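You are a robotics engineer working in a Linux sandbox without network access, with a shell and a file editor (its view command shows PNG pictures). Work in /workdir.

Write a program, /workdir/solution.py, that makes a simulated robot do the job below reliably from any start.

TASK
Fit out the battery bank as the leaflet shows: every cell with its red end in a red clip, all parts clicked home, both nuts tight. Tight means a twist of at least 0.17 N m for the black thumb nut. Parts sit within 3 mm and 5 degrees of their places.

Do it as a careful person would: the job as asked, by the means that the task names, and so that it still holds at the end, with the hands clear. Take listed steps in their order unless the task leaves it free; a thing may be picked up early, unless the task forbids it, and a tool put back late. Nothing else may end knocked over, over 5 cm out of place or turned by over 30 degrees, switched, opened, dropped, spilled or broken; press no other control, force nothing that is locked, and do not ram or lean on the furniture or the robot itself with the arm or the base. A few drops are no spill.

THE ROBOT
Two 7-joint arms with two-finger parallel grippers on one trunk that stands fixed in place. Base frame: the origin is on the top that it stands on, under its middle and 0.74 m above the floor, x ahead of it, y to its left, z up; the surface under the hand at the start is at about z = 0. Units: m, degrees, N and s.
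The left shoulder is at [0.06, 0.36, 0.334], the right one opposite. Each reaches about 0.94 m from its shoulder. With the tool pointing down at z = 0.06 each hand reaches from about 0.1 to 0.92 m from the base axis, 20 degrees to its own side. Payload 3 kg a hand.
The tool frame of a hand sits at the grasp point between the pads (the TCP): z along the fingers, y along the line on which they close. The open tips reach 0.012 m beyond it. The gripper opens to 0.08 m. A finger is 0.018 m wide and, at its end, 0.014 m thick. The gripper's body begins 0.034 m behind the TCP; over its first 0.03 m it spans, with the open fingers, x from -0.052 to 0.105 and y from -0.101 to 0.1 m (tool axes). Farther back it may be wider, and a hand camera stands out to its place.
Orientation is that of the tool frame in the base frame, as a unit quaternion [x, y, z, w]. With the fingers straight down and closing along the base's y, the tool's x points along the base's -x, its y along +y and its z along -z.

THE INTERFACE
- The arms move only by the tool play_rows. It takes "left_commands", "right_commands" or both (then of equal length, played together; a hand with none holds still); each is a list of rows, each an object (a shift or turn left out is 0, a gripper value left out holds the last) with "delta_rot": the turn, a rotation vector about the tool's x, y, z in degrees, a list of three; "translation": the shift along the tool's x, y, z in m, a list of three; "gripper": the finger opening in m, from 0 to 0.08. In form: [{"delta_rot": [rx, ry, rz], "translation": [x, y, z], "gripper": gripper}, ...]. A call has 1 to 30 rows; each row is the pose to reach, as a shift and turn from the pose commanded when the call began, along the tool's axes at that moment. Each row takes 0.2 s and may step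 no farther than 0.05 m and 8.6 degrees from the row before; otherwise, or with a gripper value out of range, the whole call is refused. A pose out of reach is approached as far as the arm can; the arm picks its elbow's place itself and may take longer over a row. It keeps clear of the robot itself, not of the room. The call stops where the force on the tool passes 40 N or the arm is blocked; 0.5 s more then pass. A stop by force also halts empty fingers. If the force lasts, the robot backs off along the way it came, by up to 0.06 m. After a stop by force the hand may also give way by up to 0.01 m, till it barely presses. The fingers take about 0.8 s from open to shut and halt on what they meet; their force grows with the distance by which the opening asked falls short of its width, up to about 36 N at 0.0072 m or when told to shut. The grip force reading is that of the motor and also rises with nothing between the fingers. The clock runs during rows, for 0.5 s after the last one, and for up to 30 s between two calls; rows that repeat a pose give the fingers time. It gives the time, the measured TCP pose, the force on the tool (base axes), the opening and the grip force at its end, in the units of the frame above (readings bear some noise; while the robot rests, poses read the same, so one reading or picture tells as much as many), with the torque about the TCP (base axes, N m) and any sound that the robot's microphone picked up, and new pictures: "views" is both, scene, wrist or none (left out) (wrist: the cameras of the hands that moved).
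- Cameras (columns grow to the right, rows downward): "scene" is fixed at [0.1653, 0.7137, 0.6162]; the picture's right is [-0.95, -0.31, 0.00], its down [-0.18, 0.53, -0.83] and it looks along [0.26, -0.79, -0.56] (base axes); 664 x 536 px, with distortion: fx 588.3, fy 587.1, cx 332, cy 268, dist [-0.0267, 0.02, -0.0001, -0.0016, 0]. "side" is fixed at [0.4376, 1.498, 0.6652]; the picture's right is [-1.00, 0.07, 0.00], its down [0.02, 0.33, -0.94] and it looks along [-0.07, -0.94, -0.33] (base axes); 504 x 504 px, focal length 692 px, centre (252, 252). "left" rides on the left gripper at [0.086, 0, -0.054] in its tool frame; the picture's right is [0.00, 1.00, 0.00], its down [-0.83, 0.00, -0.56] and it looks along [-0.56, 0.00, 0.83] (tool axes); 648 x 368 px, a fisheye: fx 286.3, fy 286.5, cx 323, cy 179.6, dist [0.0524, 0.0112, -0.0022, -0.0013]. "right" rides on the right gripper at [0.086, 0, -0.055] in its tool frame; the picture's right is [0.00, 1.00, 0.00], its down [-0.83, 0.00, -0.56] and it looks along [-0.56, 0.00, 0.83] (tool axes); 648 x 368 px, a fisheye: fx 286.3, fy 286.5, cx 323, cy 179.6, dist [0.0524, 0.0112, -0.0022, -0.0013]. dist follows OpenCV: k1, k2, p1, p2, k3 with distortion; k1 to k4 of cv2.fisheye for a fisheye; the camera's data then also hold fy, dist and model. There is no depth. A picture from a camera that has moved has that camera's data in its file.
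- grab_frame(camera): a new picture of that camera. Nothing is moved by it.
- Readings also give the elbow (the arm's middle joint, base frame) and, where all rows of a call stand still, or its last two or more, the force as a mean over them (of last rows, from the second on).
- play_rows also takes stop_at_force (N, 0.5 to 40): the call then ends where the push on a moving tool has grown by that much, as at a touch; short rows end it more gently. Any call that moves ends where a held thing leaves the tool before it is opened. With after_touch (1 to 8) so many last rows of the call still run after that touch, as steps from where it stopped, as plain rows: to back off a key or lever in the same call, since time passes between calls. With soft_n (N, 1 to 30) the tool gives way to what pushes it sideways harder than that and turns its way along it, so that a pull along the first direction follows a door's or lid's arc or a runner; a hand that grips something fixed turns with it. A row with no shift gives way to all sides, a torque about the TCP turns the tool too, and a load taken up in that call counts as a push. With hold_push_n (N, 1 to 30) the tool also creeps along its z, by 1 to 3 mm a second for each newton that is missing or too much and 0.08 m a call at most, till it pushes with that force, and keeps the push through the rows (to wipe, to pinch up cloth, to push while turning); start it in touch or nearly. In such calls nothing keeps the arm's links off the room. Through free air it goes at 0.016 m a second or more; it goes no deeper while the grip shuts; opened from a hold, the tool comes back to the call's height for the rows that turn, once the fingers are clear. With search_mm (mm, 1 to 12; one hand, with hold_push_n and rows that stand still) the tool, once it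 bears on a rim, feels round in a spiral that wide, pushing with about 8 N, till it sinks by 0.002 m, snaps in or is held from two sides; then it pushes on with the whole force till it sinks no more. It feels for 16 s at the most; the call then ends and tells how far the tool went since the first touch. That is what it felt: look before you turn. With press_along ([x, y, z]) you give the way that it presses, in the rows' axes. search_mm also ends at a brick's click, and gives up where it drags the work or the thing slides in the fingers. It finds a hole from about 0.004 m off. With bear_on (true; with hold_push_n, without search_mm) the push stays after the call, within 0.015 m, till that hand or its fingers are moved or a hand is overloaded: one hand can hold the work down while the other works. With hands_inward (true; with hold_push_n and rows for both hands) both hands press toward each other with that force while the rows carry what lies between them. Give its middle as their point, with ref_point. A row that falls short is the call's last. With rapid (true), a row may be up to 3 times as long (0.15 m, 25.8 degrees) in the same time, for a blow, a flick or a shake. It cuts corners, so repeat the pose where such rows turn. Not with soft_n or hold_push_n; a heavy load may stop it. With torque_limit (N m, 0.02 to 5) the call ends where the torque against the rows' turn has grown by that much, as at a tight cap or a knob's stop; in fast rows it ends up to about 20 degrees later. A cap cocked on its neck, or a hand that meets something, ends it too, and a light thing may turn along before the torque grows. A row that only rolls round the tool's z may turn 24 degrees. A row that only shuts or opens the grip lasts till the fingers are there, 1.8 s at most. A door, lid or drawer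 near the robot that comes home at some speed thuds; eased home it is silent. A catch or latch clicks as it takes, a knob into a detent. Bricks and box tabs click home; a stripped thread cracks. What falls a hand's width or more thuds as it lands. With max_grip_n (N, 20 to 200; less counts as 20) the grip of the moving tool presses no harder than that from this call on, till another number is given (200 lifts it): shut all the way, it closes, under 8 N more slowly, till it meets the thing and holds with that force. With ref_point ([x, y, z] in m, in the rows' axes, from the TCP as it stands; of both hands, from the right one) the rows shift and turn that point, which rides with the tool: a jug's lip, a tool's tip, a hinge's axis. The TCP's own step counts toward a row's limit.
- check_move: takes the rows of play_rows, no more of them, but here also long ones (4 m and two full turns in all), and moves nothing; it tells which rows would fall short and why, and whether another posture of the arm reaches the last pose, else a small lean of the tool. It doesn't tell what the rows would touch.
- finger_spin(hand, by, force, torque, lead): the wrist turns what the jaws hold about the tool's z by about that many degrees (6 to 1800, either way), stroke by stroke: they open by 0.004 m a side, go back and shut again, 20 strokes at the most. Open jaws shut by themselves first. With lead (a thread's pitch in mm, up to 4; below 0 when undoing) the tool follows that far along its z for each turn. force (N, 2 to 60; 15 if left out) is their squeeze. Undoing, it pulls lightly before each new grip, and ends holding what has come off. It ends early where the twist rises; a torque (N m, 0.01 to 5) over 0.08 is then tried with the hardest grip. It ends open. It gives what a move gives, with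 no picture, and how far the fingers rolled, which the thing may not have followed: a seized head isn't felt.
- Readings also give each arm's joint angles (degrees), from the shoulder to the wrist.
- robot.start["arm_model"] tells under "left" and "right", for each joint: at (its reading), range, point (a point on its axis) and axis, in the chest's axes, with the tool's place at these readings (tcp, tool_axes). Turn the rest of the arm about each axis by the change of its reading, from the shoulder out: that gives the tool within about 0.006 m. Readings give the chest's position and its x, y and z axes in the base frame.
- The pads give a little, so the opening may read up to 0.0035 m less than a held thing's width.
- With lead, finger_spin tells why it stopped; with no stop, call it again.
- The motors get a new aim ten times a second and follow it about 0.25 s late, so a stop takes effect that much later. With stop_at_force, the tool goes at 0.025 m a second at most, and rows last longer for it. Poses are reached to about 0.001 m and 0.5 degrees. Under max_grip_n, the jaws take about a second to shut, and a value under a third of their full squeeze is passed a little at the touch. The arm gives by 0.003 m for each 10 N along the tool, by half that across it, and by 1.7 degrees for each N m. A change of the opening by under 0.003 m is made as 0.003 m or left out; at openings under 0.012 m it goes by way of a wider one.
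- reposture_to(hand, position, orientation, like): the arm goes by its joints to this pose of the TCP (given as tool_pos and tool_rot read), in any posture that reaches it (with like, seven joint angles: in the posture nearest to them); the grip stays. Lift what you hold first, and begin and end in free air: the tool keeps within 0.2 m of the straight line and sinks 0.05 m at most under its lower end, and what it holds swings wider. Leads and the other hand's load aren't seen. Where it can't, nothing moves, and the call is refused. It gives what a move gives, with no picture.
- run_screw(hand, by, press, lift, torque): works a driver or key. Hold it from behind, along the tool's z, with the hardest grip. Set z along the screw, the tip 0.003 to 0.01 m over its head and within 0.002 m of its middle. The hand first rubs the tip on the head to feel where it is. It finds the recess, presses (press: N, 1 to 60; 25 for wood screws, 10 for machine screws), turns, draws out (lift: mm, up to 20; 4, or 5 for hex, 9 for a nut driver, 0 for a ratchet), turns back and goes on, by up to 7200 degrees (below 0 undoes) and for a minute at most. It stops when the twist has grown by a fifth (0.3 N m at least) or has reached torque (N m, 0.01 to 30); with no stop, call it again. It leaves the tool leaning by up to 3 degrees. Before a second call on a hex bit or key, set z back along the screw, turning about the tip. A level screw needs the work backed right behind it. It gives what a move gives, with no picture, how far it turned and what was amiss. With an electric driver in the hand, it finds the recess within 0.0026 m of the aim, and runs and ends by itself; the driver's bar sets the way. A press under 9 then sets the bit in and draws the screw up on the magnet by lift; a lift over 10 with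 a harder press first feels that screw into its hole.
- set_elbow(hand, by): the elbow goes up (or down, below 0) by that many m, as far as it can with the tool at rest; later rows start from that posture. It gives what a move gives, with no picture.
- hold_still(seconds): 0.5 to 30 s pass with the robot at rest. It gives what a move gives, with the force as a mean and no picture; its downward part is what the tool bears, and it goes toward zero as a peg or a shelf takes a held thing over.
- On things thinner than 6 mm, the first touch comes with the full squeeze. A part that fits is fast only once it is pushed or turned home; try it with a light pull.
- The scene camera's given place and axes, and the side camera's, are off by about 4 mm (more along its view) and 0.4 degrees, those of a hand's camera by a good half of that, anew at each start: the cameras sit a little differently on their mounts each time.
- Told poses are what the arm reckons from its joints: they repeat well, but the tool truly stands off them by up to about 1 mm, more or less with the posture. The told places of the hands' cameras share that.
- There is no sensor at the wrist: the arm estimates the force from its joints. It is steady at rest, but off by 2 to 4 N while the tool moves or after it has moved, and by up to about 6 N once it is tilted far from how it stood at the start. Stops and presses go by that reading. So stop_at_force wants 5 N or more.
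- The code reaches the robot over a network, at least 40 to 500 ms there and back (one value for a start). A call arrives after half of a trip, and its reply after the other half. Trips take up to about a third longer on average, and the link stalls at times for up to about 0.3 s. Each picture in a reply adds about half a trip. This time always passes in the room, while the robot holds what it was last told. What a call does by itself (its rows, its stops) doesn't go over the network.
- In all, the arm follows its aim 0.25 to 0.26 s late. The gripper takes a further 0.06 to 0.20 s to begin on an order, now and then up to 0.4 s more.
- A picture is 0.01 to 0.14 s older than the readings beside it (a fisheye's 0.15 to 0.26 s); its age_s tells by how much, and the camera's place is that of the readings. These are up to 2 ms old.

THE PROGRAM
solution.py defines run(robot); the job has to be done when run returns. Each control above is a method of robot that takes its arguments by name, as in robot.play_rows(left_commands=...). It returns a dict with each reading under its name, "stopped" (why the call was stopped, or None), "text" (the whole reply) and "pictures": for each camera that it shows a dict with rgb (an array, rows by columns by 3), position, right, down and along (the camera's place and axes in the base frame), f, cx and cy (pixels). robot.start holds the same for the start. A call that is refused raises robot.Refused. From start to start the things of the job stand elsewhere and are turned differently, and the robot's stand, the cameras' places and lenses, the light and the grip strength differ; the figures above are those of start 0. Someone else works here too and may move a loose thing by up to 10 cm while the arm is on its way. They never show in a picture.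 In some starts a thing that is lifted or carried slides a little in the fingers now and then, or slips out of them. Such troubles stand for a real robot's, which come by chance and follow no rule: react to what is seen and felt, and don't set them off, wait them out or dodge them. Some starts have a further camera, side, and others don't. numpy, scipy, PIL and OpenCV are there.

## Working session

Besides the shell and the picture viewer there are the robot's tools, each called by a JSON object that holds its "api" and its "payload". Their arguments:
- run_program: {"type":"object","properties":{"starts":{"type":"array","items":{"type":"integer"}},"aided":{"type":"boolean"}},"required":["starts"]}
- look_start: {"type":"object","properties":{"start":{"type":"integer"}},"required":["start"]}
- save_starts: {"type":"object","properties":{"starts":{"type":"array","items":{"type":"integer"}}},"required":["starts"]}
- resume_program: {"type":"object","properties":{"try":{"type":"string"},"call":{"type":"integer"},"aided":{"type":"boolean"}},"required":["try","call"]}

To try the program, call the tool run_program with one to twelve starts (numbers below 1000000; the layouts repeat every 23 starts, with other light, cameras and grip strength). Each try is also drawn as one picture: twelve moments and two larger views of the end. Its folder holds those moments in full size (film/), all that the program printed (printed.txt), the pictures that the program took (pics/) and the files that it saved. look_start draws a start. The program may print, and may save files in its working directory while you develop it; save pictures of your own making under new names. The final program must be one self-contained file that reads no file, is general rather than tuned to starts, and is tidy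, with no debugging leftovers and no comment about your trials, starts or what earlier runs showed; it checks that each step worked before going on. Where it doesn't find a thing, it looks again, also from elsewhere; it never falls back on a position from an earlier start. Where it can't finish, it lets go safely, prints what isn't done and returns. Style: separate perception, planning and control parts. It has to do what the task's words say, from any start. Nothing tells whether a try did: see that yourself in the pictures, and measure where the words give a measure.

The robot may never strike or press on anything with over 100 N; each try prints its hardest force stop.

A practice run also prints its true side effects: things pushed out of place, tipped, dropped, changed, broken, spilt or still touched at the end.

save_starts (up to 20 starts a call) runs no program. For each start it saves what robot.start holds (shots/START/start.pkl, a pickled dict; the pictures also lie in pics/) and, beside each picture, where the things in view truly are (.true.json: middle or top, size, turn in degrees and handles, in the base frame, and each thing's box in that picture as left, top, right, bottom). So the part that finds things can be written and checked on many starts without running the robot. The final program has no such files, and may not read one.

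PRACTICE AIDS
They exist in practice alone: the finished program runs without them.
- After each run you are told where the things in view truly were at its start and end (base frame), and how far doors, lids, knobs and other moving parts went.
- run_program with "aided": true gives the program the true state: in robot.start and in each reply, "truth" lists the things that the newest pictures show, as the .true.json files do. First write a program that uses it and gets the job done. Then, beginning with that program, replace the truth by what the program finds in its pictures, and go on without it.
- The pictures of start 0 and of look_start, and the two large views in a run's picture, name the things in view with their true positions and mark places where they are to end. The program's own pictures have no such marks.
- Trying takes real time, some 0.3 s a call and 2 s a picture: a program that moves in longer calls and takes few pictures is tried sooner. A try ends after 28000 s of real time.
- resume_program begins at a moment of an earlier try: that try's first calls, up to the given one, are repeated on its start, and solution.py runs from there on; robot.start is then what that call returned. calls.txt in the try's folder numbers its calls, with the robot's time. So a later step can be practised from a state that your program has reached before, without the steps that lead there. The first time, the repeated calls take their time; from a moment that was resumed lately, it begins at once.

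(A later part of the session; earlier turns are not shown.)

```bash
cd /workdir; cat src/48_tips.py src/49_viewpoints.py src/50_control.py src/52_crew.py
```

```text
# ======================================================================================
# Planning: work with the shut fingertips, and setting a part down
# ======================================================================================

@functools.cache
def fingertip_frames():
    """Tool frames that have the lowest edge of the shut fingertips at the origin; the most upright first."""
    frames = []
    for lean, yaw in itertools.product((0, 15, 30, 45), range(0, 360, 15)):
        for axis in (EY, -EY, EX, -EX) if lean else (EY,):
            T = turn(EZ, yaw) @ turn(EY, 180) @ turn(axis, lean)
            frames.append(T @ frame(np.r_[np.sign(T[2, :2].round(6)) * (9, 14) * MM, -FINGER_REACH]))
    return np.array(frames)


def top_of(thing):
    """The point of a part's upper side that lies over its middle."""
    over = thing.spot + EZ * 0.1
    return over - EZ * ray_depths(over, -EZ[None], np.array(thing.boxes(["body"])), np.zeros((0, 4))).min()


def touch_on(planner, thing, stroke=np.zeros(3)):
    """A hold that sets the shut fingertips on top of a part, from which they can make this stroke and lift off."""
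    load, tools = hand_boxes(0.0), frame(top_of(thing)) @ fingertip_frames()
    shifts = np.r_[np.linspace(0 * stroke, stroke, int(np.linalg.norm(stroke) / 0.012) + 2), [stroke + EZ * planner.HOVER]]
    along = np.array([frame(offset) for offset in shifts]) @ tools[:, None]
    room = planner.alone["right"].hand_room(along.reshape(-1, 4, 4), load, 0.004, False).reshape(len(tools), -1).min(1)
    found = []
    for k in np.argsort(lean_of(tools) / 15 - 400 * room, kind="stable"):
        for hand in HANDS if room[k] > 0.0008 else ():
            hold = Hold(hand, None, 0.0, lean_of(tools[k]) / 15 - 400 * room[k], tools[k], 0.0, (EZ * planner.HOVER,))
            hold.stroke = along[k]
            way = hold.family not in planner.barred and planner.straight_path(planner.spaces[hand], hold, load)
            if way:
                hold.cost, hold.way, hold.path = hold.cost + 0.4 * way[0], *way[1:]
                found.append(hold)
        if len(found) > 7:
            break
    return min(found, key=lambda hold: hold.cost, default=None)


def crampedness(planner, boxes, frames):
    """For a part's boxes carried by each frame: its gap to other things, and how badly a hand gets at it there."""
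    movers = placed(boxes, frames)
    space = planner.spaces["right"]
    spots = movers[:, 0, 3]
    gaps = least_gaps(movers, np.r_[planner.alone["left"].boxes, planner.alone["right"].boxes[len(space.bench):]])
    tall = point_gaps(spots * [1, 1, 0] + EZ * 0.05, space.tall).min(1)
    reach = np.min([np.linalg.norm((spots - model.shoulder)[:, :2], axis=1) for model in planner.models.values()], 0)
    return gaps, (3 * np.maximum(1 - gaps / 0.026, 0) + 2 * np.maximum(1 - tall / 0.11, 0)
                  + 12 * np.maximum(1 - reach / 0.31, 0) + 12 * np.maximum(reach / 0.7 - 1, 0))


def drag_of(planner, thing):
    """A hold that draws a part over the bench, out to where it can be grasped; None if there is no such."""
    lengths = np.r_[0, 3, 7, 12:220:8] * MM
    bearings = np.radians(np.arange(0, 360, 7.5))
    shifts = np.c_[np.cos(bearings), np.sin(bearings), 0 * bearings][:, None] * lengths[:, None]
    gaps, cramped = crampedness(planner, np.array(thing.boxes()), np.array([frame(s) for s in shifts.reshape(-1, 3)]))
    gaps, cramped = gaps.reshape(shifts.shape[:2]), cramped.reshape(shifts.shape[:2])
    free = np.logical_and.accumulate(gaps > min(gaps[0, 0], 0.002) - 0.001, 1) & (lengths > 0.01)
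    if thing.kind is CELL:
        free &= np.abs(unit(shifts) @ thing.pose[:3, 1]) > 0.93
    costs = np.where(free, cramped + lengths / 0.15, np.inf)
    tried, fallback = [], None
    for index in np.argsort(costs, axis=None):
        stroke = shifts.reshape(-1, 3)[index]
        if len(tried) == 10 or costs.flat[index] == np.inf:
            break
        if all(np.linalg.norm(stroke - other) > 0.03 for other in tried):
            tried.append(stroke)
            hold = touch_on(planner, thing, stroke)
            trial = copy.copy(planner)
            trial.unreached = set()
            if hold and trial.plan(trial.picks(moved(thing.pose, stroke)))[0]:
                return hold
            fallback = fallback or hold
    return fallback


def rest_for(planner, held, random):
    """A hold at which the hand, pointing down, sets what it has on an open part of the bench."""
    down = turn(EY, 180)
    height = -planner.kind.shape.lowest(down @ inv(held.grasp))
    spots = planner.place[:3, 3] * [1, 1, 0] + random.uniform(-0.35, 0.35, (600, 3)) * [1, 1, 0] + EZ * max(height, 0.0135)
    tools = np.array([frame(spot) @ turn(EZ, yaw) @ down for spot, yaw in zip(spots, random.integers(0, 24, len(spots)) * 15)])
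    gaps, cramped = crampedness(planner, np.array(planner.kind.shape.boxes(inv(held.grasp))), tools)
    for k in np.argsort(cramped)[:60]:
        hold = Hold(held.hand, held.grasp, held.width, 0, tools[k], min(held.width + 0.012, FULL_OPENING), (EZ * planner.HOVER,))
        way = gaps[k] > 0.003 and planner.straight_path(planner.spaces[held.hand], hold, hand_boxes(hold.opening))
        if way:
            hold.way, hold.path = way[1:]
            return hold
    return None


# ======================================================================================
# Planning: where to look from
# ======================================================================================

def in_sight(target, eyes, boxes, balls, width=0.012):
    """Whether a target is in free sight of each eye, past boxes and balls."""
    shares = np.geomspace(0.12, 0.9, 12)[:, None]
    points = target + (eyes[:, None] - target) * shares
    free = (point_gaps(points, boxes).min(2) > width * shares[:, 0]).all(1)
    if len(balls):
        free &= (np.linalg.norm(points[:, :, None] - balls[:, :3], axis=-1) - balls[:, 3]).min((1, 2)) > width
    return free


def viewpoint(space, mount, load, joints, target, distance, rise, earlier, random):
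    """A posture from which a hand camera sees the target, unlike the earlier cameras; with its cost.

    distance (m) and rise (degrees) tell how far off and how high above the target the camera should be.
    """
    count = 500
    bearing = random.uniform(0, 2 * np.pi, count)
    rises = np.radians(np.clip(rise + random.normal(size=count) * 11, 28, 89))
    toward = np.c_[np.cos(bearing) * np.cos(rises), np.sin(bearing) * np.cos(rises), np.sin(rises)]
    stretch = np.exp(np.abs(random.normal(size=count)) * 0.4)
    eyes = target + toward * (distance * stretch)[:, None]
    askew = random.uniform(-1, 1, (count, 2)) * [11, 24]
    across = unit(np.cross(random.normal(size=(count, 3)), toward))
    cameras = np.tile(np.eye(4), (count, 1, 1))
    cameras[:, :3, :3] = (np.stack([across, np.cross(across, toward), -toward], 2)
                          @ Rotation.from_euler("xy", askew - [3, 0], degrees=True).as_matrix())
    cameras[:, :3, 3] = eyes
    tools = cameras @ inv(mount)
    costs = 5 * np.log(stretch) + ((np.degrees(rises) - rise) / 16) ** 2 + (lean_of(tools) / 60) ** 2
    for camera in earlier:
        apart = np.degrees(np.arccos(np.clip(toward @ unit(camera[:3, 3] - target), -1, 1)))
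        rolled = np.degrees(np.arccos(np.clip(cameras[:, :3, 0] @ camera[:3, 0], -1, 1)))
        costs += 5 * np.maximum(1 - apart / (1.5 * (90 - rise) + 5), 0) + np.maximum(1 - rolled / 90, 0)
    usable = (space.hand_room(tools, load) > 0.022) & in_sight(target, eyes, space.boxes, space.balls)
    found = []
    for k in [k for k in np.argsort(costs) if usable[k]]:
        postures = space.model.postures(tools[k], 4, 8)
        postures = postures[postures[:, 3] > 42]
        trouble = 0.45 * effort(joints, postures) + 0.15 * effort(READY, postures)
        found += [(costs[k] + trouble[i], postures[i], k) for i in np.argsort(trouble)[:7:3]]
        if len(found) > 150:
            break
    for cost, posture, k in sorted(found, key=lambda f: f[0]):
        own = np.c_[space.model.forward(posture)[1][0], space.model.RADIUS][ArmModel.LINK < 6]
        if space.link_room(posture, load)[0] > 0.02 and in_sight(target, eyes[k:k + 1], space.boxes, own)[0]:
            return cost, posture
    return np.inf, None


# ======================================================================================
# Control: one arm
# ======================================================================================

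class Trouble(Exception):
    """A step did not go as it should."""


def as_list(values):
    return [float(v) for v in values]


class Arm:
    """One arm with its hand and camera. Poses are in the frame that both arms share."""

    def __init__(self, robot, hand):
        self.robot, self.hand = robot, hand
        self.model = ArmModel(robot.start, hand)
        self.offset, self.correction = np.zeros(3), np.eye(4)
        self.part = self.hold = None
        self.sounds = ""
        self.read(robot.start)
        self.mount = inv(self.told) @ View(robot.start["pictures"][hand]).told

    def read(self, reply, aim=None):
        """Takes in a reply. The arm stands off the pose that it aims at only while it presses on something."""
        hand = self.hand
        self.told = frame(reply[hand + "_tool_pos"], Rotation.from_quat(reply[hand + "_tool_rot"]).as_matrix())
        self.joints, self.width = np.array(reply[hand + "_joint angles"]), reply[hand + "_width"]
        self.force, self.stopped = np.array(reply[hand + "_ft_force"]), reply.get("stopped")
        self.sounds += str(reply.get("heard") or "")
        self.aim = aim if aim is not None and not self.stopped and np.linalg.norm(self.force) > 5 else self.told
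        return reply

    @property
    def pose(self):
        return moved(self.told, self.offset)

    @property
    def load(self):
        """The boxes of the hand and of what it holds, in the tool frame."""
        return loaded(self.part, self.hold.grasp, self.width) if self.part else hand_boxes(self.width)

    def grips(self, width):
        """Whether the shut fingers are as far apart as a thing of this width keeps them."""
        return -0.004 < self.width - width < 0.002

    def hop(self, joints):
        """Goes to a posture by the joints; tells whether the robot took the order."""
        aim = moved(self.model.tool(joints), -self.offset)
        try:
            self.read(self.robot.reposture_to(hand=self.hand, position=as_list(aim[:3, 3]), like=as_list(joints),
                                              orientation=as_list(Rotation.from_matrix(aim[:3, :3]).as_quat())))
        except self.robot.Refused:
            return False
        return True

    def play(self, steps, opening=None, **options):
        """Plays rows given as twists from the present aim; tells why they were stopped, if they were."""
        rows = [{"translation": as_list(step[:3]), "delta_rot": as_list(np.degrees(step[3:]))} for step in steps]
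        if opening is not None:
            rows[0]["gripper"] = float(opening)
        aim = None if "hold_push_n" in options else self.aim @ twist(steps[-1])
        self.read(self.robot.play_rows(**{self.hand + "_commands": rows}, **options), aim)
        return self.stopped

    def line(self, *legs, **options):
        """Moves the tool along straight legs, each a pose and a speed (m/s); tells why it stopped short, if it did."""
        poses = [self.aim]
        for tool, speed in legs:
            start, step = poses[-1], untwist(inv(poses[-1]) @ moved(tool, -self.offset))
            count = int(max(np.linalg.norm(step[:3]) / (0.2 * speed), np.linalg.norm(step[3:]) / 0.07, 0.05) + 0.95)
            poses += [start @ twist(step * (k + 1) / count) for k in range(count)]
        for first in range(1, len(poses), 30):
            if self.play([untwist(inv(self.aim) @ pose) for pose in poses[first:first + 30]], **options):
                break
        return self.stopped

    def grip(self, opening):
        self.play([np.zeros(6)], opening)

    def feel_for_hole(self, reach, push):
        """Bears straight down and feels round in a spiral till what the hand holds sinks in."""
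        self.play([np.zeros(6)] * 3, hold_push_n=push, search_mm=reach / MM, press_along=as_list(-self.told[2, :3]))

    def spin(self, degrees, torque, pitch):
        """Turns what the jaws hold along a thread; returns how far the fingers rolled."""
        reply = self.robot.finger_spin(hand=self.hand, by=degrees, force=15, torque=torque, lead=np.sign(degrees) * pitch / MM)
        return self.read(reply).get("fingers rolled", 0)

    def look(self):
        view = View(self.robot.grab_frame(camera=self.hand)["pictures"][self.hand], self.hand)
        view.place(self.correction, self.offset)
        return view


# ======================================================================================
# Control: both arms over the bench
# ======================================================================================

class Crew:
    """Moves the two arms, one at a time, clear of each other and of what stands on the bench."""

    def __init__(self, robot):
        self.arms = {hand: Arm(robot, hand) for hand in HANDS}
        self.models = {hand: arm.model for hand, arm in self.arms.items()}
        self.feet = POLE + [b for model in self.models.values() for b in foot_boxes(model)]
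        self.bench = None
        self.random = np.random.default_rng(1)

    def other(self, arm):
        return self.arms[OTHER[arm.hand]]

    def space(self, arm, other_joints=None):
        """The room for free moves; they pass over the height of any loose part, seen or not."""
        other, bench = self.other(arm), self.bench
        boxes = bench.obstacles() + [box_mm(bench.board, *WORK_AREA, (0, TALLEST_PART))] if bench else []
        return Space(arm.model, boxes).beside(other.model, other.joints if other_joints is None else other_joints, other.load)

    def travel(self, arm, goal):
        """Takes an arm through free air to a posture."""
        space = self.space(arm)
        for attempt in range(8):
            router = Router(space, arm.load, arm.joints, goal, self.random)
            hops = router.route(straight=attempt < 2)
            if hops is None and attempt > 0:
                break
            for hop in hops or ():
                if not router.clear(arm.joints, hop) or not arm.hop(hop):
                    break
                if arm.stopped:
                    raise Trouble(f"the {arm.hand} arm was stopped on its way: {arm.stopped}")
                if hop is hops[-1]:
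                    return
        raise Trouble(f"the {arm.hand} arm has no way to where it is needed")

    def park(self, arm):
        if np.abs(arm.joints - READY)[:6].max() > 4:
            self.travel(arm, np.r_[READY[:6], np.clip(arm.joints[6], -45, 45)])

    def look_at(self, target, distance, rise, earlier=(), hands=HANDS):
        """Takes a picture of a spot from a new side, with whichever hand gets there best."""
        for _ in range(3):
            options = []
            for arm in (self.arms[hand] for hand in hands):
                cost, posture = viewpoint(self.space(arm, READY), arm.mount, arm.load, arm.joints, target, distance, rise,
                                          [view.pose for view in earlier], self.random)
                if posture is not None:
                    options.append((cost + 0.45 * effort(np.r_[self.other(arm).joints[:6], 0], READY), posture, arm))
            if options:
                _, posture, arm = min(options, key=lambda option: option[0])
                with contextlib.suppress(Trouble):
                    self.park(self.other(arm))
                    self.travel(arm, posture)
                    return self.look(arm)
        return None

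    def look(self, arm):
        """A picture from where the hand is, with what is known to stand in its way."""
        view = arm.look()
        view.hands = [b for a in self.arms.values() for b in placed(hand_boxes(a.width), a.pose[None])[0]]
        view.balls = np.concatenate([np.c_[a.model.forward(a.joints)[1][0], ArmModel.RADIUS][ArmModel.LINK < (7 if a is arm else 8)]
                                     for a in self.arms.values()])
        if self.bench:
            self.bench.furnish(view)
        return view
```

```bash
cd /workdir; cat src/54_finding.py src/56_handling.py src/58_fitting.py src/60_job.py
```

```text
# ======================================================================================
# Control: looking for things
# ======================================================================================

class Finder:
    """Takes the hand cameras to where the bench wants looking at."""

    LOOKOUT = np.array([18.0, -33, 0, 126, 0, 121, 10])
    # Spots round the board (its frame, mm) from over which the whole bench is seen.
    SURVEY = [(-170, 150), (170, 130), (-190, -150), (160, -180), (-120, -440), (170, -440)]

    def __init__(self, crew):
        self.crew = crew

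    @property
    def bench(self):
        return self.crew.bench

    def look_at(self, spot, distance, rise, earlier=(), hands=HANDS):
        """A list of one picture of the bench round a spot, or an empty one if no camera gets there."""
        view = self.crew.look_at(np.r_[spot[:2], max(spot[2] + 0.022, 0.045)], distance, rise, earlier, hands)
        return [view] if view else []

    def take_bearings(self):
        """Finds the board and the leaflet, learns how the cameras sit, and takes stock of the parts."""
        crew, views = self.crew, []
        for arm in crew.arms.values():
            crew.park(arm)
        for swing in (0, 25, -35, 0):
            for arm in crew.arms.values():
                if swing:
                    crew.park(crew.other(arm))
                crew.travel(arm, self.LOOKOUT + swing * np.eye(7)[0])
                views.append(crew.look(arm))
            board = find_board(views)
            if board is not None and self.calibrate_on(board, views):
                break
        else:
            raise Trouble("the board is nowhere to be seen")
        self.bench.spot_leaflet(views)
        for x, y in self.SURVEY:
            views += self.look_at(apply(self.bench.board, (x * MM, y * MM, 0)), 0.27, 78)
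        self.bench.spot_leaflet(views)
        for view in views:
            self.bench.take_in(view)
        self.bench.take_stock()

    def calibrate_on(self, board, views):
        """Adds pictures of the board's marks to the views and sets both arms right by them; tells whether that worked."""
        crew = self.crew
        crew.bench, close = Bench(board, crew.feet), []
        for hand in HANDS:
            own = []
            for distance, rise in ((0.26, 75), (0.17, 62), (0.17, 62), (0.17, 62)):
                own += self.look_at(board[:3, 3], distance, rise, own, (hand,))
            close += own
        board, hands, counts = calibrate(views + close, board, {hand: arm.mount for hand, arm in crew.arms.items()})
        views += close
        if min(counts.values()) < 12:
            return False
        self.bench.board = board
        for hand, arm in crew.arms.items():
            arm.correction, arm.offset = hands[hand]
        for view in views:
            view.place(*hands[view.hand])
        return True

    def inspect(self, thing):
        """Looks at a loose thing from close by till it is plain how it lies; returns it as now known, or None."""
        bench, views, found = self.bench, [], None
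        for count in range(1, 6):
            for view in self.look_at(thing.spot, 0.13, 55, views):
                bench.take_in(view)
                views.append(view)
                if count > 1 and not shows(view, found or thing):
                    views, found = [view], None
            if views and (count >= thing.kind.looks or count == 1):
                found = bench.identify(thing.kind.colour, (found or thing).spot, views[-3:], True)
                if not found or (len(views) >= found.kind.looks and found.lead > 100):
                    break
        bench.loose.remove(thing)
        if not found:
            self.look_round(thing.spot)
            return None
        bench.loose = [other for other in bench.loose if other not in bench.clashes(found)] + [found]
        bench.review(found, views[-3:])
        return found

    def look_round(self, spot):
        """Takes stock anew round a spot where things have changed."""
        bench, views = self.bench, []
        bench.forget(spot, 0.13)
        for _ in range(2):
            for view in self.look_at(spot, 0.24, 76, views):
                bench.take_in(view)
                views.append(view)
        bench.take_stock(region=bench.around(spot, 0.16))

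    def find(self, kind):
        """A loose part of this kind, seen from close by."""
        bench, sweeps = self.bench, 0
        for _ in range(60):
            likely = [thing for thing in bench.loose
                      if thing.kind is kind or (thing.kind.colour == kind.colour and not thing.inspected)]
            if likely:
                thing = self.inspect(max(likely, key=lambda t: (t.kind is kind, t.credence)))
                if thing and thing.kind is kind:
                    return thing
                continue
            spot, want = bench.least_known(kind.colour)
            if want < 0.08:
                if sweeps == 2:
                    break
                sweeps += 1
                bench.forget(spot, np.inf)
            for view in self.look_at(spot, 0.24 - 0.03 * sweeps, 76 - 12 * sweeps):
                bench.take_in(view)
            bench.take_stock([kind.colour])
        raise Trouble(f"no {kind.name} is to be found")


# ======================================================================================
# Control: taking, passing on and setting down parts
# ======================================================================================

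# Speeds of the tool (m/s): near things, and where it may touch them.
NEAR, CREEP = 0.06, 0.009
# The push (N) that tells of a touch.
TOUCH = 7


class Handler:
    """Carries out holds on one kind of part."""

    def __init__(self, crew, kind, place):
        self.crew, self.bench, self.kind, self.place = crew, crew.bench, kind, place
        self.barred = set()

    def planner(self, without=None):
        joints = {hand: arm.joints for hand, arm in self.crew.arms.items()}
        return Planner(self.crew.models, self.bench.obstacles(without), joints, self.kind, self.place, self.barred)

    @contextlib.contextmanager
    def trying(self, hold):
        """A hold that gives trouble is not planned again."""
        try:
            yield self.crew.arms[hold.hand]
        except Trouble:
            self.barred.add(hold.family)
            raise

    def come_to(self, hold, posture, alone=True):
        with self.trying(hold) as arm:
            if alone:
                self.crew.park(self.crew.other(arm))
            if not arm.part and abs(arm.width - hold.opening) > 0.0015:
                arm.grip(hold.opening)
            self.crew.travel(arm, posture)
        return arm

    def last_look(self, arm, thing):
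        """Where a thing is as this arm reckons, from just before it."""
        view = self.crew.look(arm)
        if not shows(view, thing):
            raise Trouble(f"the {thing.kind.name} is no longer where it was")
        near = near_pose(thing.pose, [0.0007] * 3 + [0.02] * 3)
        return refine([view], thing.kind.shape, thing.pose, (3, 2, 1.5, 1.5), near)[0]

    def close_on(self, hold, pose):
        """Goes in round a part at this pose and shuts the fingers; backs out again if that fails."""
        tool = pose @ hold.grasp
        with self.trying(hold) as arm:
            arm.line((moved(tool, hold.way * 0.8), NEAR), (moved(tool, hold.way * 0.1), NEAR), (tool, 2 * CREEP), stop_at_force=TOUCH + 1)
            short = (inv(tool) @ arm.pose)[:3, 3]
            if np.linalg.norm(short) < 0.002:
                arm.grip(0.0)
                if arm.grips(hold.width):
                    arm.part, arm.hold = self.kind, Hold(arm.hand, hold.grasp @ shift(short[0], 0, short[2]), hold.width)
                    return arm
                arm.grip(hold.opening)
            arm.line((moved(tool, hold.way), NEAR))
            raise Trouble(f"the {arm.hand} hand got no hold of the {self.kind.name}")

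    def let_go(self, arm, hold):
        """Opens the fingers and backs away by the way of the hold."""
        arm.grip(hold.opening)
        arm.part = arm.hold = None
        arm.line((moved(arm.pose, hold.way * 0.3), NEAR / 2), (moved(arm.pose, hold.way), NEAR))

    def check_hold(self, arm):
        """Looks how the part lies in the hand now; returns its pose."""
        if not arm.grips(arm.hold.width):
            raise Trouble(f"the {self.kind.name} has slipped out of the {arm.hand} hand")
        view = self.crew.look(arm)
        pose = fit_held(self.kind, view, arm.pose, arm.hold.grasp, self.crew.random)
        arm.hold = Hold(arm.hand, inv(pose) @ arm.pose, arm.hold.width)
        return pose

    def pick(self, thing, hold):
        arm = self.come_to(hold, hold.path[0])
        pose = self.last_look(arm, thing)
        self.bench.forget(thing.spot, self.kind.radius + 0.015)
        self.close_on(hold, pose)
        self.bench.loose.remove(thing)
        arm.line((moved(arm.pose, hold.way * 0.25), NEAR / 2), (moved(arm.pose, hold.way), NEAR))

    def pass_on(self, giving, taking):
        """Hands the part over, unless it turns out to have slid so far that the holds no longer fit."""
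        giver = self.come_to(giving, giving.path[-1])
        pose = self.check_hold(giver)
        distance, angle = gap(pose @ taking.grasp, taking.tool)
        if distance > 0.003 or angle > 5:
            return
        taker = self.come_to(taking, taking.path[0], alone=False)
        if not giver.grips(giver.hold.width):
            raise Trouble(f"the {self.kind.name} has slipped out of the {giver.hand} hand")
        self.close_on(taking, self.last_look(taker, Thing(self.kind, pose)))
        self.let_go(giver, giving)

    def set_down(self, arm):
        """Puts what a hand holds on an open part of the bench."""
        hold = rest_for(self.planner(), arm.hold, self.crew.random)
        if not hold:
            raise Trouble(f"there is no room to put the {self.kind.name} down")
        self.come_to(hold, hold.path[0])
        arm.line((moved(hold.tool, EZ * 0.008), NEAR), (hold.tool, CREEP), stop_at_force=TOUCH)
        self.bench.loose.append(Thing(self.kind, arm.pose @ inv(arm.hold.grasp)))
        self.let_go(arm, hold)

    def touch(self, thing, hold):
        """Sets the shut fingertips on top of a thing."""
        arm = self.come_to(hold, hold.path[0])
        tool = moved(hold.tool, (self.last_look(arm, thing) - thing.pose)[:3, 3])
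        with self.trying(hold):
            arm.line((moved(tool, EZ * 0.004), NEAR), (moved(tool, -EZ * 0.006), CREEP), stop_at_force=TOUCH - 1)
            if not arm.stopped or arm.pose[2, 3] > tool[2, 3] + 0.003:
                arm.line((hold.hover, NEAR))
                raise Trouble(f"the {arm.hand} hand did not come to rest on the {self.kind.name}")
        return arm

    def drag(self, thing, hold):
        """Draws a part over the bench under the fingertips."""
        arm = self.touch(thing, hold)
        stroke = hold.stroke[-2][:3, 3] - hold.tool[:3, 3]
        start = arm.pose
        pressed = moved(start, -EZ * 0.0025)
        arm.line((pressed, CREEP))
        arm.line((moved(pressed, stroke), 0.025), stop_at_force=14)
        went = (arm.pose - start)[:3, 3] * [1, 1, 0]
        arm.line((moved(start, went + EZ * 0.006), NEAR / 2), (moved(start, went + hold.way), NEAR))
        self.bench.forget(thing.spot + went / 2, np.linalg.norm(went) / 2 + self.kind.radius + 0.015)
        thing.pose = moved(thing.pose, went)


# ======================================================================================
# Control: putting parts in their places
# ======================================================================================

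# How far above its place a part first meets its clips, its studs or its socket (m).
LEAD_IN = {CELL: 0.012, COVER: 0.018, NUT: 0.015}
PIN_LENGTH = 0.010
FIRM_PUSH = 24
# The nuts' thread, the twist that they are given (N m) and the least turn that runs one down (degrees).
PITCH, TIGHT, RUN_DOWN = 0.001, 0.25, 1500


class Fitter(Handler):
    """Sees one step of the leaflet through."""

    def __init__(self, crew, finder, kind, place):
        super().__init__(crew, kind, place)
        self.finder = finder

    def holder(self):
        return next((arm for arm in self.crew.arms.values() if arm.part), None)

    def fetch(self):
        """Finds the part and picks it up, after drawing it into the open if need be."""
        for _ in range(5):
            thing = self.finder.find(self.kind)
            planner = self.planner(thing)
            holds, _ = planner.plan(planner.picks(thing.pose))
            if holds:
                return self.pick(thing, holds[0])
            hold = drag_of(planner, thing)
            if not hold:
                break
            self.drag(thing, hold)
        self.barred.clear()
        raise Trouble(f"no hand gets at the {self.kind.name}")

    def deliver(self):
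        """Brings the part from the hand that holds it to its place."""
        for _ in range(7):
            arm = self.holder()
            holds, meeting = self.planner().plan([arm.hold])
            if not holds:
                break
            if meeting:
                self.pass_on(*meeting)
            elif self.seat(holds[-1]):
                return
        self.set_down(self.holder())
        raise Trouble(f"the {self.kind.name} could not be brought to its place as it was held")

    def seat(self, hold):
        """Puts the part in its place, unless it turns out to have slid so far that the hold no longer fits."""
        arm = self.come_to(hold, hold.path[0])
        self.check_hold(arm)
        tool = hold.tool @ inv(hold.grasp) @ arm.hold.grasp
        distance, angle = gap(tool, hold.tool)
        if distance > 0.003 or angle > 5:
            return False
        arm.sounds = ""
        if not self.enter(arm, tool):
            arm.line((moved(tool, hold.way), NEAR / 2))
            raise Trouble(f"the {self.kind.name} did not find its way in")
        if self.kind is NUT:
            self.screw_down(arm)
        elif self.kind is not COVER:
            self.push_home(arm, tool)
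        self.let_go(arm, hold)
        self.confirm(arm)
        return True

    def enter(self, arm, tool):
        """Lowers the part into its clips, over its studs or into its socket; tells whether it went in."""
        lead = LEAD_IN.get(self.kind, PIN_LENGTH)
        arm.line((moved(tool, EZ * 0.034), NEAR), (moved(tool, EZ * (lead + 0.003)), NEAR), stop_at_force=TOUCH + 1)
        if arm.stopped:
            return False
        arm.line((moved(tool, -EZ * 0.002), CREEP), stop_at_force=TOUCH + 1)
        if self.kind is not CELL and (arm.pose - tool)[2, 3] > lead - 0.003:
            arm.feel_for_hole(0.004, 10)
        return self.kind is CELL or (arm.pose - tool)[2, 3] < lead - 0.003

    def push_home(self, arm, tool):
        for push in (FIRM_PUSH, FIRM_PUSH + 8):
            if not arm.sounds:
                arm.line((moved(arm.pose, -EZ * ((arm.pose - tool)[2, 3] + 0.014)), CREEP), stop_at_force=push)
        if not arm.stopped:
            arm.line((arm.pose, NEAR))

    def screw_down(self, arm):
        turned = 0
        for _ in range(4):
            turned += arm.spin(1800, TIGHT, PITCH)
            if arm.stopped:
                break

    def confirm(self, arm):
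        """Checks by eye that the part is in its place."""
        view = self.crew.look(arm)
        pose = refine([view], self.kind.shape, self.place, (4, 3, 2, 1.5), near_pose(self.place, [0.002] * 3 + [0.05] * 3))[0]
        self.seen = pose
        self.bench.seated.append(Thing(self.kind, self.place))

    def recover(self):
        """After trouble: notes what has left the hands, and lifts them off the work."""
        for arm in self.crew.arms.values():
            if arm.part and not arm.grips(arm.hold.width):
                arm.part = arm.hold = None
                self.bench.forget(arm.pose[:3, 3], np.inf)
            if arm.pose[2, 3] < 0.06:
                arm.line((moved(arm.pose, EZ * 0.04), NEAR / 2))

    def see_through(self):
        for attempt in range(8):
            try:
                if not self.holder():
                    self.fetch()
                return self.deliver()
            except Trouble as trouble:
                print(f"{self.kind.name}: {trouble}")
                self.recover()
        raise Trouble(f"the {self.kind.name} could not be put in its place")


# ======================================================================================
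# The job
# ======================================================================================

def run(robot):
    crew = Crew(robot)
    finder = Finder(crew)
    done = 0
    try:
        finder.take_bearings()
        for kind, place in STEPS:
            Fitter(crew, finder, kind, crew.bench.board @ frame(np.array(place) * MM)).see_through()
            done += 1
    except Trouble as trouble:
        print(f"Stopped: {trouble}. Not done: " + ", ".join(kind.name for kind, _ in STEPS[done:]))
    for arm in crew.arms.values():
        with contextlib.suppress(Trouble):
            crew.park(arm)
```

```bash
cd /workdir; cat dev/head.py dev/probe.py dev/pb.sh dev/rv.py dev/v3.py dev/v4.py dev/ld.py; ls runs
```

```text
import numpy as np, cv2, itertools, pickle, time
from scipy.ndimage import gaussian_filter1d
from scipy.optimize import least_squares
from scipy.spatial import KDTree
from scipy.spatial.transform import Rotation
import functools
import copy
import contextlib


# ---- practice tracer ----
import sys, traceback
np.set_printoptions(precision=1, suppress=True, linewidth=200)
_LOG=open('log.txt','w',buffering=1); _S=dict(n=0,t=0,truth=[],crew=None,pics=0); _REC=[]; _VIEWS={}
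def log(*a): print(*a,file=_LOG)
def _B(p):
    b=_S['crew'].bench; return (apply(inv(b.board),p) if b else np.array(p))*1000
class _Proxy:
    def __init__(s,r): s.r=r; s.start=r.start; s.Refused=r.Refused
    def __getattr__(s,name):
        f=getattr(s.r,name)
        def g(**k):
            h=k.get('hand') or k.get('camera') or ('left' if 'left_commands' in k else 'right')
            try: r=f(**k)
            except s.Refused as e:
                _S['n']+=1; log('  #%d REFUSED'%_S['n'],name,h,e,np.round(k.get('like',[]))); raise
            _S['n']+=1
            if name=='grab_frame': _S['truth']=r.get('truth',[]); _S['pics']+=1; return r
            _S['t']=r['time']
            o={a:b for a,b in k.items() if a in('stop_at_force','hold_push_n','search_mm','by')}
            rows=k.get(h+'_commands')
            if rows: o['n']=len(rows); o['d']=np.array(rows[-1]['translation'])*1000; 
            if rows and 'gripper' in rows[0]: o={'grip':round(rows[0]['gripper']*1000,1)}
            x={a:b for a,b in r.items() if not a.startswith(('left_','right_','chest','stops so')) and a not in('text','pictures','truth','time') and b}
            if name!='grab_frame' or x: log('  #%d %.0f'%(_S['n'],r['time']),name[:4],h[0],o or '','p',_B(r[h+'_tool_pos']),'f',np.array(r[h+'_ft_force']),'w %.1f'%(r[h+'_width']*1000),np.round(r[h+'_joint angles']).astype(int) if name[:4]=='repo' else '',x or '')
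            return r
        return g
def _wrap(owner,name,after):
    f=owner[name] if isinstance(owner,dict) else getattr(owner,name)
    def g(*a,**k):
        t=time.process_time(); r=f(*a,**k); after(r,time.process_time()-t,*a); return r
    if isinstance(owner,dict): owner[name]=g
    else: setattr(owner,name,g)
_NAMES={'cell':'battery cell','cover':'cell cover','nut':'black thumb nut'}
def _err(kind,pose):
    lo=np.min([s.low for s in kind.shape.solids],0); hi=np.max([s.high for s in kind.shape.solids],0); c=apply(pose,(lo+hi)/2)
    m=[t for t in _S['truth'] if t['name']==_NAMES.get(kind.name,kind.name)]
    if not m: return ''
    t=min(m,key=lambda t:np.linalg.norm(c-t['centre']))
    return 'err %s tilt %.0f/%d'%((c-t['centre'])*1000,np.degrees(np.arccos(np.clip(pose[2,2],-1,1))),t['tilt'])
def _tw(T): return untwist(T)*[1000,1000,1000,57.3,57.3,57.3]
def _look(v,t,crew,arm):
    v.call=_S['n']; _VIEWS[v.call]=v_meta=dict(hand=v.hand,pose=v.pose,told=v.told,hands=np.float32(v.hands),balls=np.float32(v.balls),boxes=np.float32(v.boxes),tones=v.tones,tool=arm.pose,truth=_S['truth'])
_wrap(Crew,'look',_look)
def _insp(r,t,f,thing):
    log('inspect',thing.kind.name,_B(thing.spot),'->',r and '%s %s cr %.2f lead %.0f %s'%(r.kind.name,_B(r.spot),r.credence,r.lead,_err(r.kind,r.pose)),'%.1fs'%t,'view',max(_VIEWS))
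_wrap(Finder,'inspect',_insp)
def _ident(r,t,b,colour,spot,views,thorough):
    if thorough: _REC.append(('identify',colour,spot,[v.call for v in views],r and (r.kind.name,r.pose)))
_wrap(Bench,'identify',_ident)
def _held(r,t,kind,view,tool,grasp,rnd):
    _REC.append(('held',kind.name,view.call,tool,grasp,r)); log('held',kind.name,'view',view.call,_tw(inv(tool)@r@grasp),'cr %.2f'%credence(kind,[view],r),_err(kind,r),'%.1fs'%t)
_wrap(globals(),'fit_held',_held)
def _last(r,t,h,arm,thing):
    _REC.append(('last',thing.kind.name,max(_VIEWS),thing.pose,r)); log('last look',thing.kind.name,'view',max(_VIEWS),(r-thing.pose)[:3,3]*1000,'%.1f deg'%gap(r,thing.pose)[1],_err(thing.kind,r))
_wrap(Handler,'last_look',_last)
def _plan(r,t,p,starts):
    log('plan',p.kind.name,len(starts),r[0] and [(h.hand[0],round(h.width*1000),h.opening and round(h.opening*1000),h.tool is not None and round(float(lean_of(h.tool)))) for h in r[0]],'%.1fs'%t)
_wrap(Planner,'plan',_plan)
def _drag(r,t,p,thing): log('drag',r and (r.hand,lean_of(r.tool).round(),(r.stroke[-2]-r.tool)[:3,3]*1000),'%.1fs'%t)
_wrap(globals(),'drag_of',_drag)
def _conf(r,t,f,arm):
    _REC.append(('seen',f.kind.name,max(_VIEWS),f.place,f.seen)); log('confirm',f.kind.name,'view',max(_VIEWS),_tw(inv(f.place)@f.seen),_err(f.kind,f.place),arm.sounds)
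_wrap(Fitter,'confirm',_conf)
def _state(tag):
    c=_S['crew']; b=c.bench
    _REC.append(('state',tag,_S['n'],dict(board=b.board,leaflet=b.leaflet,cal={h:(a.correction,a.offset,a.mount) for h,a in c.arms.items()},joints={h:a.joints for h,a in c.arms.items()},
        loose=[(t.kind.name,t.pose,t.credence,t.inspected) for t in b.loose],seated=[(t.kind.name,t.pose) for t in b.seated])))
    pickle.dump((_VIEWS,_REC),open('rec.pkl','wb'))
def _bear(r,t,f):
    log('bearings',f.bench.board[:3,3]*1000,'%.0fs'%t,[(x.kind.name,tuple(_B(x.spot).round().astype(int).tolist()),round(float(x.credence),1)) for x in f.bench.loose])
_wrap(Finder,'take_bearings',_bear)
_init=Crew.__init__
def _ci(s,r): _S['crew']=s; _init(s,r)
Crew.__init__=_ci
_see=Fitter.see_through; _OUT=[]
def _st(f):
    k=_S['step']=_S.get('step',-1)+1
    if k not in DO: return
    log('=== step',k,f.kind.name,'call',_S['n'],'t %.0f'%_S['t']); _state(k); t0=_S['t']
    try: _see(f)
    except Trouble as e:
        if not GO_ON: raise
        print(e); _OUT.append('%d:FAIL'%k)
        for a in f.crew.arms.values():
            if a.part: a.grip(0.06); a.part=a.hold=None
    else: _OUT.append('%d:%.0f'%(k,_S['t']-t0))
Fitter.see_through=_st
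_rec=Fitter.recover
def _rc(f): log('TROUBLE',sys.exc_info()[1]); _state('trouble'); _rec(f)
Fitter.recover=_rc
_run=run
def run(robot):
    try: _run(_Proxy(robot))
    except Exception: traceback.print_exc(limit=-3,file=sys.stdout); log(traceback.format_exc())
    if _S['crew'].bench: _state('end')
    print(' '.join(_OUT),'| t %.0f pics %d cpu %.0f'%(_S['t'],_S['pics'],time.process_time()))
#!/bin/bash
# pb.sh "DO-expression" GO_ON : practice build with tracer
cd /workdir; (cat dev/head.py src/[1-8]*.py; echo; echo "DO=list(${1:-range(18)}); GO_ON=${2:-0}"; cat dev/probe.py $3) > solution.py; python -m pyflakes solution.py 2>/dev/null | head; python -c "import solution"
from ld import *
from ld import _M
import json,os
exec(open('/workdir/dev/vis.py').read())
class Run:
    def __init__(s,name):
        s.dir=glob.glob(f'/workdir/runs/{name}')[0]; s.meta,s.rec=pickle.load(open(s.dir+'/rec.pkl','rb'))
        files=sorted(f for f in os.listdir(s.dir+'/pics') if f.endswith('.png') and not f.startswith('000_'))
        s.files=dict(zip(sorted(s.meta),sorted(files,key=lambda f:int(f.split('_')[0]))))
    def view(s,n):
        m=s.meta[n]; f=s.dir+'/pics/'+s.files[n]; p=json.load(open(f[:-4]+'.json')); p['rgb']=cv2.imread(f)[:,:,::-1]
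        V=View(p,m['hand']); assert np.abs(V.told-m['told']).max()<2e-3,(n,f)
        V.pose=m['pose']; V.hands=list(np.float64(m['hands'])); V.balls=np.float64(m['balls']); V.boxes=np.float64(m['boxes']); V.tones=m['tones']; V.tool=m['tool']; V.truth=m['truth']; V.call=n
        return V
    def state(s,call):
        return [r[3] for r in s.rec if r[0]=='state' and r[2]<=call][-1]
    def bench(s,call):
        st=s.state(call); b=Bench(st['board'],POLE+foot_boxes(_M['left'])+foot_boxes(_M['right'])); b.leaflet=st['leaflet']
        b.loose=[Thing(KINDS[n],T,c,0,i) for n,T,c,i in st['loose']]; b.seated=[Thing(KINDS[n],T) for n,T in st['seated']]; return b
from rv import *
R=Run(sys.argv[1]); want=[int(x) for x in sys.argv[2].split(',')]; ims=[];L=[]
for n in want:
    r=[r for r in R.rec if r[0] in('held','last','seen') and r[2]==n]
    V=R.view(n)
    if r: r=r[0]; ims.append(overlay(V,[(KINDS[r[1]].shape,r[-1])],size=int(sys.argv[3]) if len(sys.argv)>3 else 190,scale=2)); L.append(f'{n} {r[0]}')
    else: ims.append(cv2.resize(V.rgb[:,:,::-1].astype(np.uint8),(380,216))); L.append(n)
mont(ims,'../view/a.png',cols=4,labels=L)
from rv import *
R=Run('017_start16')
for r in R.rec:
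    if r[0]=='held':
        _,n,call,tool,grasp,pose=r; k=KINDS[n]; V=R.view(call); exp=tool@inv(grasp)
        idx,pts,_,_=k.shape.visible_edges(apply(inv(pose),V.eye)); P=apply(pose,pts); s=P-V.eye
        D=ray_depths(V.eye,unit(s),V.boxes,V.balls); hid=D.min(1)<np.linalg.norm(s,axis=1)-0.0015
        who=dict(zip(*[x.tolist() for x in np.unique(D.argmin(1)[hid]-len(V.boxes),return_counts=True)]))
        V.boxes=V.boxes[:0]
        p=refine([V],k.shape,exp,(6,5,4,3,2,1.5,1.5,1.5),about_tool(tool,grasp,np.array([3,1,3,20,100,20])*1e-3))[0]
        print(call,V.hand[0],n,len(P),who,'|',(untwist(inv(tool)@p@grasp)*[1000,1000,1000,57,57,57]).round(1),'sup %.2f %.2f'%(support([V],k.shape,pose).mean(),support([V],k.shape,p).mean()))
import glob,sys
sys.path.insert(0,'/workdir/dev')
exec(open('/workdir/dev/head.py').read())
for _f in sorted(glob.glob('/workdir/src/[1-8]*.py')): exec(compile(open(_f).read(),_f,'exec'))
from off import board as true_board, start as load_start
from truth import things
from mont import mont
from pk import load as loadpic, bgr
np.set_printoptions(precision=4,suppress=True,linewidth=200)
def data(i):
    return pickle.load(open(sorted(glob.glob(f'/workdir/runs/*_start{i}/data.pkl'))[-1],'rb'))
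def raw_views(i):
    d=data(i); out=[]
    for v in d['views']:
        V=View(v['picture']); V.hand=v['hand']; V.tag=v['tag']; V.joints=v['joints']; out.append(V)
    return d,out
def cal_views(i):
    d,vs=raw_views(i); board,hands=pickle.load(open(f'/workdir/dev/cal/{i}.pkl','rb'))
    for V in vs: V.pose=moved(V.told@hands[V.hand][0],hands[V.hand][1])
    return d,vs,board
KINDS={k.name:k for k,_ in STEPS}; KINDS.update({'battery cell':CELL,'cell cover':COVER,'black thumb nut':NUT})
_M={h:ArmModel(load_start(0),h) for h in HANDS}
def dress(V,B,leaf=None):
    boxes=BOARD.boxes(B); tones=[GREY]*len(boxes)
    f=FITTINGS.boxes(B); boxes+=f; tones+=[WOODEN]*len(f)
    f=[box_mm(B,*z) for z in KEEP_OUT]+POLE+foot_boxes(_M['left'])+foot_boxes(_M['right'])
    if leaf is not None: f+=surroundings(B,leaf)[-1:]
    balls=[]
    for h,(q,w,T) in V.joints.items():
        f+=list(placed(hand_boxes(w+0),T[None])[0]); balls.append(np.c_[_M[h].forward(q)[1][0],ArmModel.RADIUS][:-2 if h==V.hand else None])
    V.boxes=np.array(boxes+f); V.tones=np.array(tones+[MOTLEY]*len(f)); V.balls=np.concatenate(balls); V.cache={}
    return V
def true_centre(kind,pose):
    lo=np.min([s.low for s in kind.shape.solids],0); hi=np.max([s.high for s in kind.shape.solids],0)
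    return apply(pose,(lo+hi)/2)

def bench_boxes(b,l): return BOARD.boxes(b)+FITTINGS.boxes(b)+surroundings(b,l)
def dress2(V,bench):
    boxes,tones=bench.scenery(); f=[]; balls=[]
    for h,(q,w,T) in V.joints.items():
        f+=list(placed(hand_boxes(w+0),T[None])[0]); balls.append(np.c_[_M[h].forward(q)[1][0],ArmModel.RADIUS][:-2 if h==V.hand else None])
    V.boxes=np.array(boxes+f); V.tones=np.array(tones+[GREY]*len(f)); V.balls=np.concatenate(balls); V.cache={}
    return V
def make_bench(i,B):
    bench=Bench(B,POLE+foot_boxes(_M['left'])+foot_boxes(_M['right'])); bench.leaflet=pickle.load(open(f'/workdir/dev/cal/l{i}.pkl','rb')); return bench
003_start10
004_start0
005_start0
006_start0
007_start0
008_start0
009_start0
010_start0
010_start1
010_start2
010_start3
010_start4
010_start5
011_start0
011_start3
012_start0
012_start10
012_start17
012_start9
013_start1
013_start11
013_start12
013_start13
013_start14
013_start2
013_start3
013_start4
013_start5
013_start6
013_start7
013_start8
014_start15
014_start16
014_start18
014_start19
014_start20
014_start21
014_start22
015_start6
016_start0
016_start10
016_start16
016_start6
017_start16
```

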